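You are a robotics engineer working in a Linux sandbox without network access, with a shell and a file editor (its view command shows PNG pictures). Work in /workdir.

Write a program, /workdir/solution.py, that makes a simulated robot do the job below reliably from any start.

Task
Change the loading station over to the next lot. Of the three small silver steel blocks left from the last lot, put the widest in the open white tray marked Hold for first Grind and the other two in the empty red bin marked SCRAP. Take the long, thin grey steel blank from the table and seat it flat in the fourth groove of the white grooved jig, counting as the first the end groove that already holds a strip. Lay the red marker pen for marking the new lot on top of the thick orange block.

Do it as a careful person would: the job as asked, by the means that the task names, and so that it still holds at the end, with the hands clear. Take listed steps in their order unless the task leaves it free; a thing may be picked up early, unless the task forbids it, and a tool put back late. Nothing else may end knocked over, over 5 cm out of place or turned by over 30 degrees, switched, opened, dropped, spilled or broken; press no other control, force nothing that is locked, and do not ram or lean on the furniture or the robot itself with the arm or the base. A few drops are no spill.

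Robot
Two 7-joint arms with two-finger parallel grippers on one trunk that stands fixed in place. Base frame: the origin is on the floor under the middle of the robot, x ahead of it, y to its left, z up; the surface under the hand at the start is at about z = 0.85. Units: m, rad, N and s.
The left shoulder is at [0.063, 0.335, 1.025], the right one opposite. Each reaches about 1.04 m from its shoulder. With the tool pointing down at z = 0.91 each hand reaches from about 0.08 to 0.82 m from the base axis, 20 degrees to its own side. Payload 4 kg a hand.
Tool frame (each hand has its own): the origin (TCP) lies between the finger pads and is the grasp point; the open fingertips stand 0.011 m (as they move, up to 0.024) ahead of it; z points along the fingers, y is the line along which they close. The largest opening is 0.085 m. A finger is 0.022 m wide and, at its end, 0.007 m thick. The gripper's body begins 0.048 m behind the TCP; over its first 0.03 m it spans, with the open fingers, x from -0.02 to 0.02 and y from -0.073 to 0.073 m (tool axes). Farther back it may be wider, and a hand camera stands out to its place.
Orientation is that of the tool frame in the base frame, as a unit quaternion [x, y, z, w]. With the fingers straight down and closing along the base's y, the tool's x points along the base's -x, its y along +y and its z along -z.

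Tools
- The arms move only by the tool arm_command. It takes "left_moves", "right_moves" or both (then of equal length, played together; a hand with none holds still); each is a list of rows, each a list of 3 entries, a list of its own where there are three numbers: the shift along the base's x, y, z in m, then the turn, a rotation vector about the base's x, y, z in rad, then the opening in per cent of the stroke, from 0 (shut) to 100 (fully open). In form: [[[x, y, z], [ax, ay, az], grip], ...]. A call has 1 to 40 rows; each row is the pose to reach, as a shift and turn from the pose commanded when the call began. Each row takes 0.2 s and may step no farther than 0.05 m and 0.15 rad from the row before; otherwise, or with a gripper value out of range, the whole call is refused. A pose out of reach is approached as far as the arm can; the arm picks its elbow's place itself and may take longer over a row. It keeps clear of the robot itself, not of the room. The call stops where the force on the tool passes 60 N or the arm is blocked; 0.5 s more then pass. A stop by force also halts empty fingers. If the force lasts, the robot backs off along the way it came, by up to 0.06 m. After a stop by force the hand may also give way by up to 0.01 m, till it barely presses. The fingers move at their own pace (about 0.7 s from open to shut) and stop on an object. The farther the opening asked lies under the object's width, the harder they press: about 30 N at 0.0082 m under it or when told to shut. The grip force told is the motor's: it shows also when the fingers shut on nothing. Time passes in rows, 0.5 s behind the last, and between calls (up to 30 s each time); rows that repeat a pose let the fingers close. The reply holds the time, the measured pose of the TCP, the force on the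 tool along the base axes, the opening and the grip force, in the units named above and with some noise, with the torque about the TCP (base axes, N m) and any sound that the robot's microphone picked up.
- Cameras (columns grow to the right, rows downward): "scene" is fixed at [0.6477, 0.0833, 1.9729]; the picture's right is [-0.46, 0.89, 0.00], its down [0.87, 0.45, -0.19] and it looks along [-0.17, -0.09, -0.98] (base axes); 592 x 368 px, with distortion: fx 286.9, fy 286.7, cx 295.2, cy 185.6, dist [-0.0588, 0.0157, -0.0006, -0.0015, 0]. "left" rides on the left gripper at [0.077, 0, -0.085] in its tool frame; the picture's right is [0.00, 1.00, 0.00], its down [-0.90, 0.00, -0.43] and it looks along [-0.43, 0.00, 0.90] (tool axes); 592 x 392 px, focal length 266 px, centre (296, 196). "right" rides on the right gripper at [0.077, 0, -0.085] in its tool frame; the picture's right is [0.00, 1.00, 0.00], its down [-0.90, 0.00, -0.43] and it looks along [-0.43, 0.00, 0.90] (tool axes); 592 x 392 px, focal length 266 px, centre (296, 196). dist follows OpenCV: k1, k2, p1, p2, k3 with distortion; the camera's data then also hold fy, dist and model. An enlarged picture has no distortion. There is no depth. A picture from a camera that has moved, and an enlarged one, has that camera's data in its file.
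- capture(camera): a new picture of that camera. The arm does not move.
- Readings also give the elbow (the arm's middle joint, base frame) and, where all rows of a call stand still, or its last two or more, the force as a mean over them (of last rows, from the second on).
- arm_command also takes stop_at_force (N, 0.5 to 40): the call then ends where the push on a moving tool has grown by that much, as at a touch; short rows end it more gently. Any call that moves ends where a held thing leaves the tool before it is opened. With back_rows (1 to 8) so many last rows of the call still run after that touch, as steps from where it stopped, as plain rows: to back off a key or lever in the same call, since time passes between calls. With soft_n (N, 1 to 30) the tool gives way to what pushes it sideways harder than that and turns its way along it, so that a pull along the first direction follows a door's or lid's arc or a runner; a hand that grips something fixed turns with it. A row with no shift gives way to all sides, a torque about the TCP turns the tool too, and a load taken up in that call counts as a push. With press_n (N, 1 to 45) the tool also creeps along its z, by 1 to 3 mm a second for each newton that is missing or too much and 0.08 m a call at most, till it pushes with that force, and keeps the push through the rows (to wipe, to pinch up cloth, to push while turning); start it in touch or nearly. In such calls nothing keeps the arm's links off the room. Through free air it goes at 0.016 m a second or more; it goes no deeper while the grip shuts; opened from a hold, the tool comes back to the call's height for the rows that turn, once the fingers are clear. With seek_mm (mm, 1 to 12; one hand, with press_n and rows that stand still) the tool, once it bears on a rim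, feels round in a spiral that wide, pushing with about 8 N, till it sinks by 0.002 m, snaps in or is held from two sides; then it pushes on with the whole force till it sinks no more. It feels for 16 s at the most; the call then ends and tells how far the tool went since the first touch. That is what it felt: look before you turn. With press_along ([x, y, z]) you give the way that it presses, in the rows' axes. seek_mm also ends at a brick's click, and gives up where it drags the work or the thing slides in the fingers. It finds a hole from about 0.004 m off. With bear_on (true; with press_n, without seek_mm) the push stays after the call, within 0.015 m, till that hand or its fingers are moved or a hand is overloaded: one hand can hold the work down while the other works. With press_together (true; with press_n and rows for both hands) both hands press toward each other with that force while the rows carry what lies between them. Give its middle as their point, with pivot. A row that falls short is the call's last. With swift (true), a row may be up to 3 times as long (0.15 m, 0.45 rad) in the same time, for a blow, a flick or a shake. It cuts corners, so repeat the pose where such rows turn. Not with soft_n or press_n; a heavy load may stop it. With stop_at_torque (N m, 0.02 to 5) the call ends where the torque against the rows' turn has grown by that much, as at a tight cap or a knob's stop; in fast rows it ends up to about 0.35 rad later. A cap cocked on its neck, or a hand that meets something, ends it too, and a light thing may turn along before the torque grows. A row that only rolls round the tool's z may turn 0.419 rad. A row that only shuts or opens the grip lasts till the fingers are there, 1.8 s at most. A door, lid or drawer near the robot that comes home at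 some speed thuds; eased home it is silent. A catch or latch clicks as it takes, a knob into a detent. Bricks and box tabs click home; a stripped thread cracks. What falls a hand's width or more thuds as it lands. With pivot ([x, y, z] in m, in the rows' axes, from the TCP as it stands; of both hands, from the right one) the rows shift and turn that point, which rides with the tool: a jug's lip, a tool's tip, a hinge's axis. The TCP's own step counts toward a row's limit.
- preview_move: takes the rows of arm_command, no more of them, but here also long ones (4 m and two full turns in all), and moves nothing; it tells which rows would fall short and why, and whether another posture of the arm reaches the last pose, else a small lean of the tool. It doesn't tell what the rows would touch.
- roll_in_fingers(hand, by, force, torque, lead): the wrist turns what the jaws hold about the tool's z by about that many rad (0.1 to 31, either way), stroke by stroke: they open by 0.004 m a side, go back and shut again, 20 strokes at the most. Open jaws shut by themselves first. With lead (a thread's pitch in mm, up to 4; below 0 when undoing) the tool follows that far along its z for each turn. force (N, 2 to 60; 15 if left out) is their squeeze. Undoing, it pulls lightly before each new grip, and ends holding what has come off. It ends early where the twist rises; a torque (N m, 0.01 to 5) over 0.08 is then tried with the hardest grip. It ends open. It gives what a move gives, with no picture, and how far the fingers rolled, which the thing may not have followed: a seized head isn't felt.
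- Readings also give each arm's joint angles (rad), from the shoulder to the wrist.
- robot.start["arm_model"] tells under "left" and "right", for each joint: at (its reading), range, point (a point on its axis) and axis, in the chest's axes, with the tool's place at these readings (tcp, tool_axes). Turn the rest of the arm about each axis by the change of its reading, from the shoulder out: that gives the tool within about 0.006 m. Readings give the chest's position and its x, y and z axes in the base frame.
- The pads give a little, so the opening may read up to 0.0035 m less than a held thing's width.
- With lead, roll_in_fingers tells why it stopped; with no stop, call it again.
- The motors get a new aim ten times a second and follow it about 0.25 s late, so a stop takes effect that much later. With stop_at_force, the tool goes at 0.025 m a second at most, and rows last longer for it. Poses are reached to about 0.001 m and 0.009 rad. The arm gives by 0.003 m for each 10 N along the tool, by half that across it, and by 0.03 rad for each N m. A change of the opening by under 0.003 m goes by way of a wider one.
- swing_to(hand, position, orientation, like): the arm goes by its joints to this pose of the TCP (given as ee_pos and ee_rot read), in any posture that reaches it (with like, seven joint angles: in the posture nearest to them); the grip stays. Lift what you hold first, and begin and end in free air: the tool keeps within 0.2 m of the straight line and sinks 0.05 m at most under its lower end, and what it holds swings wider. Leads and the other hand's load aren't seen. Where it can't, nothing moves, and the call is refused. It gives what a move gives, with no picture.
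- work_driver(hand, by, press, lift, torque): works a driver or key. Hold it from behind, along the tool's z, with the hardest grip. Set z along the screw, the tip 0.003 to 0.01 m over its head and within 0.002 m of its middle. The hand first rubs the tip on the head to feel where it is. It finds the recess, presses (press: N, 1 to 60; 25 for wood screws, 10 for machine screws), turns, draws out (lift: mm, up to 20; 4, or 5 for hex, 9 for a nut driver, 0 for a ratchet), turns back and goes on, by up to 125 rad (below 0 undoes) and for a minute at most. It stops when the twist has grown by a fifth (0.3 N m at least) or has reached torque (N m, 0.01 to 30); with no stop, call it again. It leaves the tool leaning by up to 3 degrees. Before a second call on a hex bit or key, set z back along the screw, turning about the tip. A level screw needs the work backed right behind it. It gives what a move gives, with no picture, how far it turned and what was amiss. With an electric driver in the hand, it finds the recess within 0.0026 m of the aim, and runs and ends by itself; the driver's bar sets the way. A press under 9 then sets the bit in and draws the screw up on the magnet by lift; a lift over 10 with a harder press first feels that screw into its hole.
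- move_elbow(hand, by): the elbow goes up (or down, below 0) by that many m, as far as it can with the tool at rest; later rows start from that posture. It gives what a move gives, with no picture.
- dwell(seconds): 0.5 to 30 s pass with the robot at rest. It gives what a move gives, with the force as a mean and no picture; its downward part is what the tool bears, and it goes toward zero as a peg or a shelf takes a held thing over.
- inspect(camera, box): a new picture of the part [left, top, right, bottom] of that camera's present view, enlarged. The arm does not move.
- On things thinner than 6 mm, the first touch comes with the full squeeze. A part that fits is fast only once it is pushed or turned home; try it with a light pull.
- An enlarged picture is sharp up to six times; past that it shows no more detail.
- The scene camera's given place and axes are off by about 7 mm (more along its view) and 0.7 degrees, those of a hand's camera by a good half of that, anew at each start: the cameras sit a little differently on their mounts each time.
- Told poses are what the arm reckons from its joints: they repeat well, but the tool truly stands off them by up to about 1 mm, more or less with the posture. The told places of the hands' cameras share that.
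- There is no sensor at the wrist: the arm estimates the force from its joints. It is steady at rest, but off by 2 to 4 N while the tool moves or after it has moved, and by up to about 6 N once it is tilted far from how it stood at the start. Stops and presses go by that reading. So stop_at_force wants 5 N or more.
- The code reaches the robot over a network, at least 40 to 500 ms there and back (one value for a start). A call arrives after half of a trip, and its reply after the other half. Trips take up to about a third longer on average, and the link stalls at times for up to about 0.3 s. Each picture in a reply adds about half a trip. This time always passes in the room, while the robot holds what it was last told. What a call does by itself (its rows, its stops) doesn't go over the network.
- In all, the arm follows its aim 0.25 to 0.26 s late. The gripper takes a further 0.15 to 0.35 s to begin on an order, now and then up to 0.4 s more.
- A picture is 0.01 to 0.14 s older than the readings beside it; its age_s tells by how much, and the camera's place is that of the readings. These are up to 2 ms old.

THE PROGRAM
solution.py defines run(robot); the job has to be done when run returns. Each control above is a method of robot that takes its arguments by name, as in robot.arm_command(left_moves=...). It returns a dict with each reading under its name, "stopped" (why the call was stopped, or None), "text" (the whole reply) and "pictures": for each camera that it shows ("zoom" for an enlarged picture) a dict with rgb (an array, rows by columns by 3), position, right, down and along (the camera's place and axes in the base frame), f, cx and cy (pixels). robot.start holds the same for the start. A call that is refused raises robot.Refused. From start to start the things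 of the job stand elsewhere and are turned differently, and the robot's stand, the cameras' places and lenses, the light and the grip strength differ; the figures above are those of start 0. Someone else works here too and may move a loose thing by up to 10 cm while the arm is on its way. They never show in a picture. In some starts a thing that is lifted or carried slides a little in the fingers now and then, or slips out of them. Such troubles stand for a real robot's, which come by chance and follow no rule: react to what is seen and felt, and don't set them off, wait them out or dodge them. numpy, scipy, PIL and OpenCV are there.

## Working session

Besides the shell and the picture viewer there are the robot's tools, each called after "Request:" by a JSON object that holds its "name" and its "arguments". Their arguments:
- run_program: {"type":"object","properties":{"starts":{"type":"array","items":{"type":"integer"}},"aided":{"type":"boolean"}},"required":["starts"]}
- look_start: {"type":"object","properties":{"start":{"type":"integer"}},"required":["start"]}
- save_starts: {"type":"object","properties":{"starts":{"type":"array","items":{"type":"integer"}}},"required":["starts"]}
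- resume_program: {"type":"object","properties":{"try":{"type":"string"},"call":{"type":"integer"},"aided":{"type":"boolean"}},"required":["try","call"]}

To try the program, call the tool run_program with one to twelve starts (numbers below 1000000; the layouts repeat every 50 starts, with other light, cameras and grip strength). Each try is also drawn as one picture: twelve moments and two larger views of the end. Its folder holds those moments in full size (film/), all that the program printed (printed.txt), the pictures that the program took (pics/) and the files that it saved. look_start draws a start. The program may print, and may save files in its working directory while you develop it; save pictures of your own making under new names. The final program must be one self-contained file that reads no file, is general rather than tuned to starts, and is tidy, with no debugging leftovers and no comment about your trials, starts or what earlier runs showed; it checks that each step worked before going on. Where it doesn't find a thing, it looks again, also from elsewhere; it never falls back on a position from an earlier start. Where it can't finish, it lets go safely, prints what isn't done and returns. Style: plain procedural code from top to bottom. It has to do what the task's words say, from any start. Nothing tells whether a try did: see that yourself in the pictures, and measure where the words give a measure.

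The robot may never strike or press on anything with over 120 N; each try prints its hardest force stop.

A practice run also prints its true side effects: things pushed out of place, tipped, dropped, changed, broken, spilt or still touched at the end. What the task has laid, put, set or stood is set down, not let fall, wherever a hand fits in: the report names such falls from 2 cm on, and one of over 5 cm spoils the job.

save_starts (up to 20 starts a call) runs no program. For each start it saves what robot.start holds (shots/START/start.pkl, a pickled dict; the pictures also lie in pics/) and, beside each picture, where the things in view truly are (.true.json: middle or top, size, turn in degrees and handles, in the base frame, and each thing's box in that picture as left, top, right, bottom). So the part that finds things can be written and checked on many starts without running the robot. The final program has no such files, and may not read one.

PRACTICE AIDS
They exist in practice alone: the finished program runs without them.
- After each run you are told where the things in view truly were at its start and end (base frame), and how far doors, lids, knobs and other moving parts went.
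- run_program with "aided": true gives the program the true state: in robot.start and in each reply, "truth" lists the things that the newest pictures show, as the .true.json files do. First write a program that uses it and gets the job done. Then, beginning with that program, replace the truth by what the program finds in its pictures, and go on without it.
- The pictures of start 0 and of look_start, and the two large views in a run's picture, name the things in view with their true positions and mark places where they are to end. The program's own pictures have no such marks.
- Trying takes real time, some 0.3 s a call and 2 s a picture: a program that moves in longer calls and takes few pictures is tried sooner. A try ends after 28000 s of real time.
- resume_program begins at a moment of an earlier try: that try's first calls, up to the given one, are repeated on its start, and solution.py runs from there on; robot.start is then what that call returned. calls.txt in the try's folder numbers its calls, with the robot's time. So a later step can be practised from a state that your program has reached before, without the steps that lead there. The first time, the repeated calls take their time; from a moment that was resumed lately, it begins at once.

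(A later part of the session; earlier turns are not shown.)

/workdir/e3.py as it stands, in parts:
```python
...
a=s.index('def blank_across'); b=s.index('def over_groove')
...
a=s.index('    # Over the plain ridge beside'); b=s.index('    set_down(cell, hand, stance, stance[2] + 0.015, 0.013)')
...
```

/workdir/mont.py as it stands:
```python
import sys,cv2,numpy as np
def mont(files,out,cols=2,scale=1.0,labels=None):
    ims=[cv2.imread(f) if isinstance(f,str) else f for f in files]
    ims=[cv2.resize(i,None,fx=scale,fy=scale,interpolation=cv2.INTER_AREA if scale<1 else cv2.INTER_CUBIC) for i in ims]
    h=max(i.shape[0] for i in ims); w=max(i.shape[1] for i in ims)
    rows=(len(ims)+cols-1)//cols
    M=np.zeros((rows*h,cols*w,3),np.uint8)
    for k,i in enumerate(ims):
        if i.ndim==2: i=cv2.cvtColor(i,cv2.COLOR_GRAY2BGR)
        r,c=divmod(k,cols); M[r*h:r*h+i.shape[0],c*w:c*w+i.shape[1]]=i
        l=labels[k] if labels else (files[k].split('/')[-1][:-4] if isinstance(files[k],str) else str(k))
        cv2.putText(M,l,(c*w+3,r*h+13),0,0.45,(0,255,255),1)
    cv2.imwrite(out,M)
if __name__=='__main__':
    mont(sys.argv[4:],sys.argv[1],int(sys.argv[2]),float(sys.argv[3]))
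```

```bash
cd /workdir && python -c "
from mont import mont
d='runs/069_start7048/pics/'
mont([d+n+'.png' for n in ['155_zoom','161_right','167_right','170_right','172_zoom','174_zoom','176_zoom','181_zoom','187_right','201_right','205_right','207_right']],'pics/a.png',3,0.8)"; cat p_job.py
```

```text
# ---------------------------------------------------------------- picking up and setting down
# A load's pose is that of the thing in the level frame of the stance that holds it.

CORNER = 0.011          # half the width of a fingertip
PINCH_LEAN = -0.3       # flat fingertips ride over a thin strip; their corners hold it


def ahead_of(stance, x, y=0.0, z=0.0):
    return stance + np.r_[place([0, 0, stance[3]], [x, y, z]), 0, 0, 0]


def steep_holds(extent):
    """How the low corners of the fingertips can take a block beside a wall, as (lean, shift, turn)."""
    return [(side * lean, side * (CORNER * np.cos(lean) - 0.003 - 0.3 * extent), turn)
            for side, lean, turn in product((1, -1), (0.35, 0.5, 0.65), (0, 0.15, -0.15))]


def plan_grasp(cell, hand, name, pose, surface):
    """A stance from which the fingers can close on the thing, their opening, and how it will then lie in them."""
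    (length, width, _), base, spot = SHAPES[name]["size"], SURFACES[surface], pose
    leans, shifts, rise, middle = (0, 0.2, -0.2), (0, 0.006, -0.006), 0.002, 0
    if name == "marker":
        shifts = (0, 0.015, -0.015, 0.03, -0.03)
    elif name == "blank":
        leans, shifts, rise, middle = (PINCH_LEAN,), (0, -0.02, 0.02, -0.04), 0, -0.003
        x, y, turn = relative(cell["things"]["jig"], pose)
        if surface == "jig" and abs(turn) < 0.45 and abs(x) < (0.07 if abs(turn) < 0.15 else 0.02):
            # The jig's cross channel leaves room for the fingertips.
            y -= x * np.tan(turn)
            if abs(wrapped(y, 0, PITCH)) + length / 2 * abs(turn) < 0.004:
                base, y = GROOVE_FLOOR, y - wrapped(y, 0, PITCH)
            spot, shifts = place(cell["things"]["jig"], [0, y, 0]), (0,)
    usual = [(lean, shift, 0) for shift in shifts for lean in leans]
    ways = [(False, 0.016, 0.006, usual), (False, 0.008, 0.002, usual)]
    if name in BLOCKS:
        ways.insert(1, (True, 0.012, 0.003, usual))
        ways += [(False, 0.008, 0.002, steep_holds(length)), (True, 0.008, 0.002, steep_holds(width))]
    below = [surface] if surface in ("jig", "orange block") else []
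    for by_ends, play, least, holds in ways:
        extent, span, z = (width, length, base) if by_ends else (length, width, base + rise)
        options = [(ahead_of(np.r_[spot[:2], z, yaw + turn, lean * heading(yaw + turn)], middle + shift, 0,
                             CORNER * abs(np.sin(lean))),
                    0.8 * abs(shift) + 0.04 * abs(lean) + 0.03 * abs(turn) + 0.2 * (spot[:2] - pose[:2]) @ heading(yaw))
                   for yaw in pose[2] + np.pi * (by_ends / 2 + np.arange(2)) for lean, shift, turn in holds]
        stance = best_stance(cell, hand, options, hand_points(span + play), least + cell["caution"], [name, *below])
        if stance is not None:
            load = {"name": name, "span": span, "extent": extent, "hang": stance[2] - base,
                    "pose": np.r_[local(stance[[0, 1, 3]], pose)[0], 0, 0], "lean": stance[4:] @ heading(stance[3])}
            return stance, span + play, load
    return None


def plan_lift(cell, hand, name, pose, surface):
    """The same for a leaning blank, which the fingers take between its lower end and its prop."""
    (length, width, _), slope = SHAPES[name]["size"], pose[3]
    foot = place(pose, [-length / 2, 0, SURFACES[surface]])
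    options = []
    for along, turn, tilt in product((0.05, 0.035, 0.02), (0, np.pi), (0, slope / 2, slope)):
        rise = max(along * np.sin(slope) - 0.008, 0.001 + CORNER * abs(np.sin(tilt)))
        point = foot + np.r_[along * np.cos(slope) * heading(pose[2]), rise]
        options.append((np.r_[point, pose[2] + turn, tilt * heading(pose[2])],
                        0.04 * abs(tilt - slope / 2) - 0.2 * along))
    for play, least in ((0.02, 0.006), (0.01, 0.002)):
        stance = best_stance(cell, hand, options, hand_points(width + play), least)
        if stance is not None:
            uphill = np.sign(np.cos(stance[3] - pose[2]))
            lean = stance[4:] @ heading(stance[3]) - uphill * slope
            middle = uphill * (length / 2 - np.linalg.norm(stance[:3] - foot))
            return stance, width + play, {"name": name, "span": width, "extent": length, "lean": lean,
                                          "hang": CORNER * abs(np.sin(lean)), "pose": np.array([middle, 0, 0])}
    return None


def marker_shift(view, pose, base):
    """How far along its axis the marker lies from the pose, going by its red cap; None if it is not there."""
    along = np.arange(-0.03, 0.08, 0.001)
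    # A highlight can run all along the cap, so three lines are followed.
    warm = np.max([colour_along(view, "warm", place(pose, [(x, y, base + 0.0165) for x in along]))
                   for y in (-0.005, 0, 0.005)], axis=0)
    fits = [(warm[abs(along - shift - 0.036) < 0.014].mean() - warm[abs(along - shift - 0.009) < 0.009].mean(), shift)
            for shift in np.arange(-0.03, 0.0305, 0.001)]
    best = max(fits)[0]
    return np.median([shift for fit, shift in fits if fit > best - 0.03]) if best > 0.45 else None


def slide_out(cell, hand):
    """Draws a load that reaches under the orange block out from under it."""
    stance, load = cell[hand]["stance"], cell[hand]["load"]
    slab = solids("orange block", cell["things"]["orange block"])
    if clearance([stance], load_points(load), slab)[0] < 0.002:
        options = [(ahead_of(stance, *distance * heading(angle), 0.002), distance)
                   for distance in np.arange(0.01, 0.1, 0.01) for angle in np.arange(8) * np.pi / 4]
        free = best_stance(cell, hand, options, hand_points(cell[hand]["gap"], load), 0.004)
        if free is not None:
            move(cell, hand, free, step=0.005)


def touching(point, yaw, tilt):
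    """The stance at which the lowest part of the shut fingertips is at the point."""
    stance = np.r_[point, yaw, tilt]
    corners = hand_turn(stance).apply([(x, y, 0) for x in (-CORNER, CORNER) for y in (-0.007, 0.007)])
    return stance - np.r_[corners[corners[:, 2] < corners[:, 2].min() + 0.0005].mean(0), 0, 0, 0]


def plan_drag(cell, hand, name, pose, surface):
    """Two stances between which shut fingers draw a thing into the open; None if there are none."""
    (length, width, height), points = SHAPES[name]["size"], hand_points(0)
    body = np.array([(x, y, 0) for x in np.linspace(-0.5, 0.5, 15) * length for y in (-width / 2, width / 2)])
    lying, ways = np.r_[pose[:2], SURFACES[surface] + height, pose[2], 0, 0], []
    for distance, angle in product((0.03, 0.05, 0.075), np.arange(12) * np.pi / 6):
        shift = np.r_[distance * heading(pose[2] + angle), 0, 0, 0, 0]
        room = clearance([lying] + path_through([lying, lying + shift], 0.01), body, boxes(cell, [name]))
        if (room.min() > min(room[0], 0) - 0.001 and room[-1] > 0.008
                and all(lies_within(cell, surface, point) for point in place(pose + shift[:3], body))):
            ways.append((min(room[-1], 0.035) - 0.1 * distance, shift))
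    for _, shift in sorted(ways, key=lambda way: -way[0])[:8]:
        options = [(touching(ahead_of(lying, part * length)[:3], pose[2] + turn, tilt * unit(shift[:2])),
                    0.05 * abs(tilt) + 0.03 * abs(part))
                   for part, turn, tilt in product((0, -0.3, 0.3), np.arange(12) * np.pi / 6,
                                                   (0, -0.15, 0.15, -0.3, 0.3, -0.45, -0.6))]
        stance = best_stance(cell, hand, options, points, 0.002, [name])
        if (stance is not None and best_stance(cell, hand, [(stance + shift, 0)], points, 0.002, [name]) is not None
                and plan_grasp(cell, hand, name, pose + shift[:3], surface)):
            return stance, stance + shift
    return None


def first_plan(plan, cell, hands, *thing):
    """The first of the hands for which there is a plan, and that plan."""
    plans = ((hand, plan(cell, hand, *thing)) for hand in hands)
    return next((option for option in plans if option[1]), None)


def approach(cell, hand, stance, opening):
    """Sets the fingers, and takes them over the stance, higher than the tray, the jig and the orange block are."""
    above = at_height(stance, max(stance[2] + 0.028, OVER_LOW_THINGS))
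    use(cell, hand)
    set_fingers(cell, hand, opening)
    travel(cell, hand, above)
    move(cell, hand, above)


def drag_clear(cell, hand, start, end):
    approach(cell, hand, start, 0)
    if lower(cell, hand, at_height(start, start[2] - 0.008), 0.002) and cell[hand]["stance"][2] < start[2] + 0.004:
        touch = cell[hand]["stance"]
        play(cell, hand, path_through([touch, at_height(end, touch[2])], 0.003), press_n=8, press_along=[0, 0, -1])
    cell["last seen"] = cell[hand]["stance"][:2]
    play(cell, hand, [ahead_of(cell[hand]["stance"], 0, 0, rise) for rise in (0.008, 0.016, 0.03, 0.05)])


def take(cell, hands, name, pose, surface):
    """Picks the thing up, or else draws it away from what is in the fingers' way. Tells whether it is held."""
    cell["things"] = {other: at for other, at in cell["things"].items()
                      if other in LARGE or other == name or not near_any(at, [pose], 0.012)}
    leaning = name == "leaning blank"
    grasp = first_plan(plan_lift if leaning else plan_grasp, cell, hands, name, pose, surface)
    if grasp:
        pick_up(cell, grasp[0], *grasp[1], pose, surface)
    else:
        drag = None if leaning else first_plan(plan_drag, cell, hands, name, pose, surface)
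        if drag is None:
            raise RuntimeError("neither hand can get at it")
        drag_clear(cell, drag[0], *drag[1])
    return bool(grasp)


def pick_up(cell, hand, stance, opening, load, pose, surface):
    name, thin = load["name"], load["name"] == "blank"
    approach(cell, hand, stance, opening)
    touched = lower(cell, hand, at_height(stance, stance[2] - 0.006 * thin), 0.002)
    if touched and cell[hand]["stance"][2] > stance[2] + (0.0015 if thin else 0.004):
        raise RuntimeError("a finger came down on something")
    if name == "marker":
        shift = marker_shift(look(cell, hand), pose, SURFACES[surface])
        if shift is None or abs(shift) > 0.016:
            raise RuntimeError("it is not between the fingers")
    if thin:
        load["hang"] += min(cell[hand]["stance"][2] - stance[2], 0) * (surface == "jig")
        play(cell, hand, [at_height(stance, cell[hand]["stance"][2] - 0.0012)])
    if thin and surface == "jig":
        set_fingers(cell, hand, load["span"] + 0.001)
    set_fingers(cell, hand, load["span"] - 0.0055 if "blank" in name else 0)
    gap = cell[hand]["gap"]
    if not any(low < gap < high for low, high in SHAPES[name]["gaps"]):
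        raise RuntimeError("the fingers did not close on it")
    cell[hand]["load"] = {**load, "least gap": gap - 0.003}
    cell["things"].pop(name, None)
    if surface == "table":
        slide_out(cell, hand)
    move(cell, hand, ahead_of(cell[hand]["stance"], 0, 0, 0.025), step=0.008)


def carrying_stance(load, pose, base):
    """The stance at which the load lies level at the pose."""
    yaw = pose[2] - load["pose"][2]
    return np.r_[place([*pose[:2], yaw], [*-load["pose"][:2], 0])[:2], base + load["hang"],
                 yaw, load["lean"] * heading(yaw)]


def set_down(cell, hand, stance, clear, slack, must_rest=True):
    """Lowers the load from the clear height till it rests, lets go and draws back."""
    move(cell, hand, at_height(stance, clear))
    touched = clear > stance[2] + 0.015 and lower(cell, hand, at_height(stance, stance[2] + 0.01), 0.005)
    touched = touched or lower(cell, hand, at_height(stance, stance[2] - 0.008 * must_rest), 0.0015)
    if (must_rest and not touched) or cell[hand]["stance"][2] > stance[2] + slack:
        raise RuntimeError("it did not come to rest where it should")
    let_go(cell, hand)
    move(cell, hand, at_height(stance, stance[2] + 0.02), step=0.008)
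    move(cell, hand, at_height(stance, max(clear, stance[2] + 0.04)))


def let_go(cell, hand):
    cell[hand]["load"], cell["last seen"] = None, cell[hand]["stance"][:2]
    set_fingers(cell, hand, cell[hand]["gap"] + 0.008)


def put_aside(cell, hand):
    """Lays the load on a free part of the table that both hands reach."""
    load = cell[hand]["load"]
    poses = [np.r_[place(cell["station"], [x, y, 0])[:2], cell["station"][2] + turn] for x in (-0.185, -0.155, -0.09)
             for y in np.arange(-0.1, 0.42, 0.03) for turn in (np.pi / 2, -np.pi / 2)]
    options = [(carrying_stance(load, pose, TABLE), 0.05 * abs(pose[1])) for pose in poses]
    stance = best_stance(cell, hand, options, hand_points(0.05, load), 0.005)
    if stance is None:
        raise RuntimeError("there is no room on the table")
    use(cell, hand)
    travel(cell, hand, at_height(stance, stance[2] + 0.03))
    set_down(cell, hand, stance, stance[2] + 0.03, 0.015)
    cell["things"][load["name"].removeprefix("leaning ")] = ahead_of(stance, load["pose"][0])[[0, 1, 3]]


def bring(cell, hand, target, plan, beside=None):
    """Takes the load to just above the place that the plan chooses, and looks whether the target is still there.

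    It looks from the given step beside the place, or else from where the target's near edge is in view.
    Gives the stance for setting down, and the view."""
    for again in (False, True):
        stance, load = plan(cell, hand, target), cell[hand]["load"]
        if stance is None:
            put_aside(cell, hand)
            raise RuntimeError("the hand cannot get at its place")
        above = at_height(stance, TABLE + SHAPES[target]["size"][2] + 0.03 + load["hang"])
        corners = np.vstack([box_corners(box) for box in solids(target, cell["things"][target])])
        x, y = beside or (np.clip(local(stance[[0, 1, 3]], corners)[:, 0].min() + 0.083, -0.06, 0.03), 0)
        options = [(ahead_of(above, part * x, y), -0.02 * part) for part in (1, 0.5, 0)]
        lookout = best_stance(cell, hand, options, hand_points(cell[hand]["gap"], load), 0.01)
        use(cell, hand)
        travel(cell, hand, above if lookout is None else lookout)
        view = look(cell, hand)
        if again or hand not in cell["seeing"] or still_there(cell, view, target):
            return np.r_[stance[:3], cell[hand]["stance"][3:]], view
        locate(cell, target, cell["things"][target])


# ---------------------------------------------------------------- the three kinds of place

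def put_places(cell):
    """Where the things lie that have been put in their places."""
    return [place(cell["things"][target], [*point, 0]) for target, point in cell["put"]]


def place_within(cell, hand, target):
    """A stance that sets the load on the floor of the bin or the tray, if possible apart from what lies there.

    Where the hand can reach the place only at a slant that does not fit in, the stance is a little higher."""
    load, pose = cell[hand]["load"], cell["things"][target]
    away, options = outward(hand, pose), []
    sideways, askews = ((0.008,), (0, -0.2, 0.2, -0.35, 0.35)) if target == "bin" else ((0.02, 0.04, 0.055), (0,))
    for x, y in product(np.arange(-0.06, 0.07, 0.02), np.r_[0, sideways, np.negative(sideways)]):
        point = place(pose, [x, y, SURFACES[target] + load["hang"]])
        crowding = sum(max(0.04 - np.linalg.norm(point[:2] - other[:2]), 0) for other in put_places(cell))
        for quarter, askew, tilt in product(range(4), askews, (0, 0.12, -0.12, 0.18, 0.24, 0.3, 0.36, 0.48)):
            yaw = pose[2] + quarter * np.pi / 2 + askew
            tipped = np.linalg.norm(tilt * away - load["lean"] * heading(yaw))
            options.append((np.r_[point, yaw, tilt * away],
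                            0.05 * np.hypot(x, y) + 2 * crowding + 0.01 * abs(askew) + 0.02 * tipped))
    points = hand_points(cell[hand]["gap"] + 0.008, {**load, "hang": 0})
    for rise in (0, 0.014, 0.035):
        higher = [(at_height(stance, stance[2] + rise), cost) for stance, cost in options]
        stance = best_stance(cell, hand, higher, points, 0.004)
        if stance is not None:
            return stance
    return None


def put_in(cell, hand, target):
    """Sets the load down in the bin or the tray. Tells whether it is there."""
    stance, _ = bring(cell, hand, target, place_within)
    on_floor = stance[2] < SURFACES[target] + cell[hand]["load"]["hang"] + 0.005
    set_down(cell, hand, stance, TABLE + SHAPES[target]["size"][2] + 0.025, 0.018, must_rest=on_floor)
    if not still_there(cell, look(cell, hand), target):
        locate(cell, target, cell["things"][target])
    return lies_within(cell, target, cell["last seen"], 0.015)


def place_in_groove(cell, hand, target):
    """A stance that sets the blank into the fourth groove; None unless it is held near its middle."""
    load = cell[hand]["load"]
    if abs(load["pose"][0]) > 0.028:
        return None
    options = [(carrying_stance(load, cell["things"][target] + [0, 0, turn], GROOVE_FLOOR), 0) for turn in (0, np.pi)]
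    return best_stance(cell, hand, options, hand_points(0.02, load), 0, [target, "orange block"])


def refit_jig(cell, view):
    jig, share = fit(view, "jig", cell["things"]["jig"])
    if share < 0.4:
        raise RuntimeError("the jig is not where it was")
    cell["things"]["jig"] = jig


def blank_across(view, stance, load):
    """The blank's pose in the fingers, with its shift across them and its turn measured on its near half."""
    (length, width, height), x, step = SHAPES["blank"]["size"], load["pose"][0], 0.0001
    along, across = np.meshgrid(np.arange(max(x - length / 2, -0.1) + 0.004, -0.016, 4 * step),
                                np.arange(-0.0085, 0.0085, step), indexing="ij")
    points, fits = np.dstack([along, across, 0 * along + stance[2] - load["hang"] + height]), []
    for turn in np.arange(-0.03, 0.031, 0.002):
        grey = sample(view["grey"], project(view, place(stance[[0, 1, 3]] + [0, 0, turn], points)))
        slopes = np.sqrt(abs(gaussian_filter(grey, (3, 2.5), order=(0, 1)))).mean(0)
        for gap in round(width / step) + np.arange(-10, 3, 2):
            merit = slopes[:-gap] * slopes[gap:]
            fits.append((merit.max(), across[0, merit.argmax()] + gap * step / 2, turn))
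    _, y, turn = max(fits)
    return np.array([x, y + x * turn, turn])


def blank_along(sights, load):
    """The same with its shift along itself measured on its near end, from several pairs of view and stance."""
    (length, _, height), (x, y, turn) = SHAPES["blank"]["size"], load["pose"]
    offsets = np.arange(-0.107, -0.025, 0.00012)
    # The end crosses both margins of the blank in every view; a mark on it or an edge below it does not.
    ends = [sharpness(view, ahead_of(stance, 0, y - x * turn)[[0, 1, 3]] + [0, 0, turn],
                      stance[2] - load["hang"] + height, 1, margin, offsets)
            for view, stance in sights for margin in ((-0.0052, -0.0028), (0.0028, 0.0052))]
    ends = np.prod(np.abs(ends), axis=0) ** (1 / len(ends))
    ends *= np.exp(-((offsets - max(x - length / 2, -0.1)) / 0.02) ** 2)
    shift = offsets[ends.argmax()] + length / 2 - x if ends.max() > 0.005 else 0
    return load["pose"] + [shift, shift * turn, 0]


def over_groove(cell, hand, view, rise):
    """Lines the blank up above the fourth groove as the view shows it. Gives the stance that seats it."""
    refit_jig(cell, view)
    jig, yaw = cell["things"]["jig"], cell[hand]["stance"][3]
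    stance = carrying_stance(cell[hand]["load"], np.r_[jig[:2], wrapped(jig[2], yaw, np.pi)], GROOVE_FLOOR)
    move(cell, hand, at_height(stance, stance[2] + rise), step=0.01)
    return stance


def blank_is_seated(cell, hand):
    """Looks whether the blank lies along the fourth groove and covers no part of its rim."""
    jig = cell["things"]["jig"]
    hand = go_over(cell, [hand, *SIDE], np.r_[jig[:2], GROOVE_FLOOR], 0.1, [jig[2], jig[2] + np.pi]) or hand
    view = look(cell, hand, WIDE)
    refit_jig(cell, view)
    jig = cell["things"]["jig"]
    pose = across_channel(view, jig)
    if pose is None or abs(local(jig, pose)[1]) > 0.002:
        return False
    edges = trace(view, "jig", jig, TABLE, 0.002)
    shown = edges["points"][abs(misfit(view, jig, edges) - 0.0002) < 0.00075]
    whole, _ = outline(view, "jig", jig, TABLE)
    return (abs(whole[:, 1]) < 0.008).sum() - (abs(shown[:, 1]) < 0.008).sum() < 3


def seat_blank(cell, hand, target):
    """Sets the blank into the fourth groove. Tells whether it lies in it."""
    # The first view is from over the plain ridge beside the groove, so the two show the blank on different grounds.
    stance, first = bring(cell, hand, target, place_in_groove, (0.03, PITCH / 2))
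    if hand in cell["seeing"]:
        load, beside = cell[hand]["load"], cell[hand]["stance"]
        over_groove(cell, hand, first, 0.02)
        view, above = look(cell, hand), cell[hand]["stance"]
        load["pose"] = blank_across(view, above, load)
        load["pose"] = blank_along([(first, beside), (view, above)], load)
        stance = over_groove(cell, hand, view, 0.015)
    set_down(cell, hand, stance, stance[2] + 0.015, 0.013)
    return blank_is_seated(cell, hand)


def place_on_top(cell, hand, target):
    """A stance that lays the marker along the top of the orange block, beside its screws."""
    load, pose = cell[hand]["load"], cell["things"][target]
    options = [(carrying_stance(load, np.r_[place(pose, [x, 0.009, 0])[:2], pose[2] + turn], SURFACES[target]), abs(x))
               for x in (0, -0.012, 0.012, -0.024, 0.024) for turn in (0, np.pi)]
    return best_stance(cell, hand, options, hand_points(0.028, load), 0.002, [target])


def lay_on(cell, hand, target):
    """Lays the marker on the orange block. Tells whether it stays well within its top."""
    stance, _ = bring(cell, hand, target, place_on_top)
    set_down(cell, hand, stance, stance[2] + 0.025, 0.012)
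    cell["robot"].dwell(seconds=2)
    match = confirm(cell, [hand, *SIDE], ["marker"], (0, "marker", cell["things"][target]), target)
    return match is not None and lies_within(cell, target, match[2], 0.01)


# ---------------------------------------------------------------- the job

# What is moved, where the search for it begins (from the jig), where it goes and how it is put there.
STEPS = [("put the widest block in the tray", ["block 20"], (0.06, 0.36), "tray", put_in),
         ("put the second block in the bin", ["block 10", "block 5"], (-0.16, -0.04), "bin", put_in),
         ("put the third block in the bin", ["block 10", "block 5"], (-0.16, -0.04), "bin", put_in),
         ("seat the blank in the fourth groove", ["blank", "leaning blank"], (-0.14, 0.28), "jig", seat_blank),
         ("lay the marker on the orange block", ["marker"], (-0.1, 0.33), "orange block", lay_on)]


def back_off(cell):
    """After a mishap, frees empty fingers, raises a hand that is low and straightens a twisted arm."""
    for hand in SIDE:
        try:
            if not cell[hand]["load"] and cell[hand]["opening"] < cell[hand]["gap"] - 0.002:
                set_fingers(cell, hand, cell[hand]["gap"] + 0.008)
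            if cell[hand]["stance"][2] < TABLE + 0.11:
                move(cell, hand, raised(hand, cell[hand]["stance"], TABLE + 0.12), step=0.012)
            straighten(cell, hand, 0.9)
        except (RuntimeError, cell["robot"].Refused):
            continue


def do_step(cell, names, start, target, put):
    """Moves one thing to its place, trying again after a mishap. Gives what went wrong last, or None."""
    cell["last seen"] = place(cell["station"], [*start, 0])[:2]
    surfaces, missed, trouble = ["table"], [], None
    for _ in range(10):
        try:
            if trouble:
                nearby = [name for name, *_ in NEIGHBOURS if missed and lies_within(cell, name, missed[-1], -0.12)]
                for name in sorted({target, *nearby}):
                    locate(cell, name, cell["things"][name])
            if not holder(cell):
                not_at = put_places(cell) + [pose for pose in missed if near_any(pose, missed, 0.01) > 2]
                goal = cell["things"][target]
                name, pose, surface = find(cell, names, cell["last seen"], surfaces, not_at, [goal])
                # Every second try at the same place looks for a hold with more room round the hand.
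                cell["last seen"], cell["caution"] = pose[:2], 0.005 * (near_any(pose, missed, 0.01) % 2)
                missed.append(pose)
                if surface == target == "bin":
                    break
                if not take(cell, hands_for(cell, pose, goal), name, pose, surface):
                    continue
            surfaces, missed = SURFACES, []
            if put(cell, holder(cell), target):
                break
            trouble = "it is not in its place"
        except (RuntimeError, cell["robot"].Refused) as error:
            trouble = str(error)
            back_off(cell)
        except LookupError as error:
            return str(error)
    else:
        return trouble or "it could not be picked up"
    cell["put"].append((target, local(cell["things"][target], cell["last seen"])))
    return None


def free_hand(cell, hand):
    """Gets rid of what the hand still holds: on a free part of the table, or else on what lies below it."""
    try:
        put_aside(cell, hand)
    except (RuntimeError, cell["robot"].Refused):
        if cell[hand]["load"]:
            lower(cell, hand, at_height(cell[hand]["stance"], TABLE - 0.005), 0.004)
            let_go(cell, hand)
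        back_off(cell)


def run(robot):
    cell = {"robot": robot, "things": {}, "put": [], "seeing": list(SIDE), "view yaw": 0.0}
    for hand in SIDE:
        cell[hand] = {"opening": STROKE, "load": None, "mount": np.zeros(6), "short of": []}
    note_reply(cell, robot.start)
    steps_left = list(STEPS)
    try:
        survey(cell)
        while steps_left:
            words, *step = steps_left[0]
            trouble = do_step(cell, *step)
            if trouble:
                print(f"Not done: {words} ({trouble}).")
            steps_left.pop(0)
            if holder(cell):
                free_hand(cell, holder(cell))
        for hand in SIDE:
            park(cell, hand)
    except (LookupError, RuntimeError, robot.Refused) as error:
        back_off(cell)
        for words, *_ in steps_left:
            print(f"Not done: {words} ({error}).")
```

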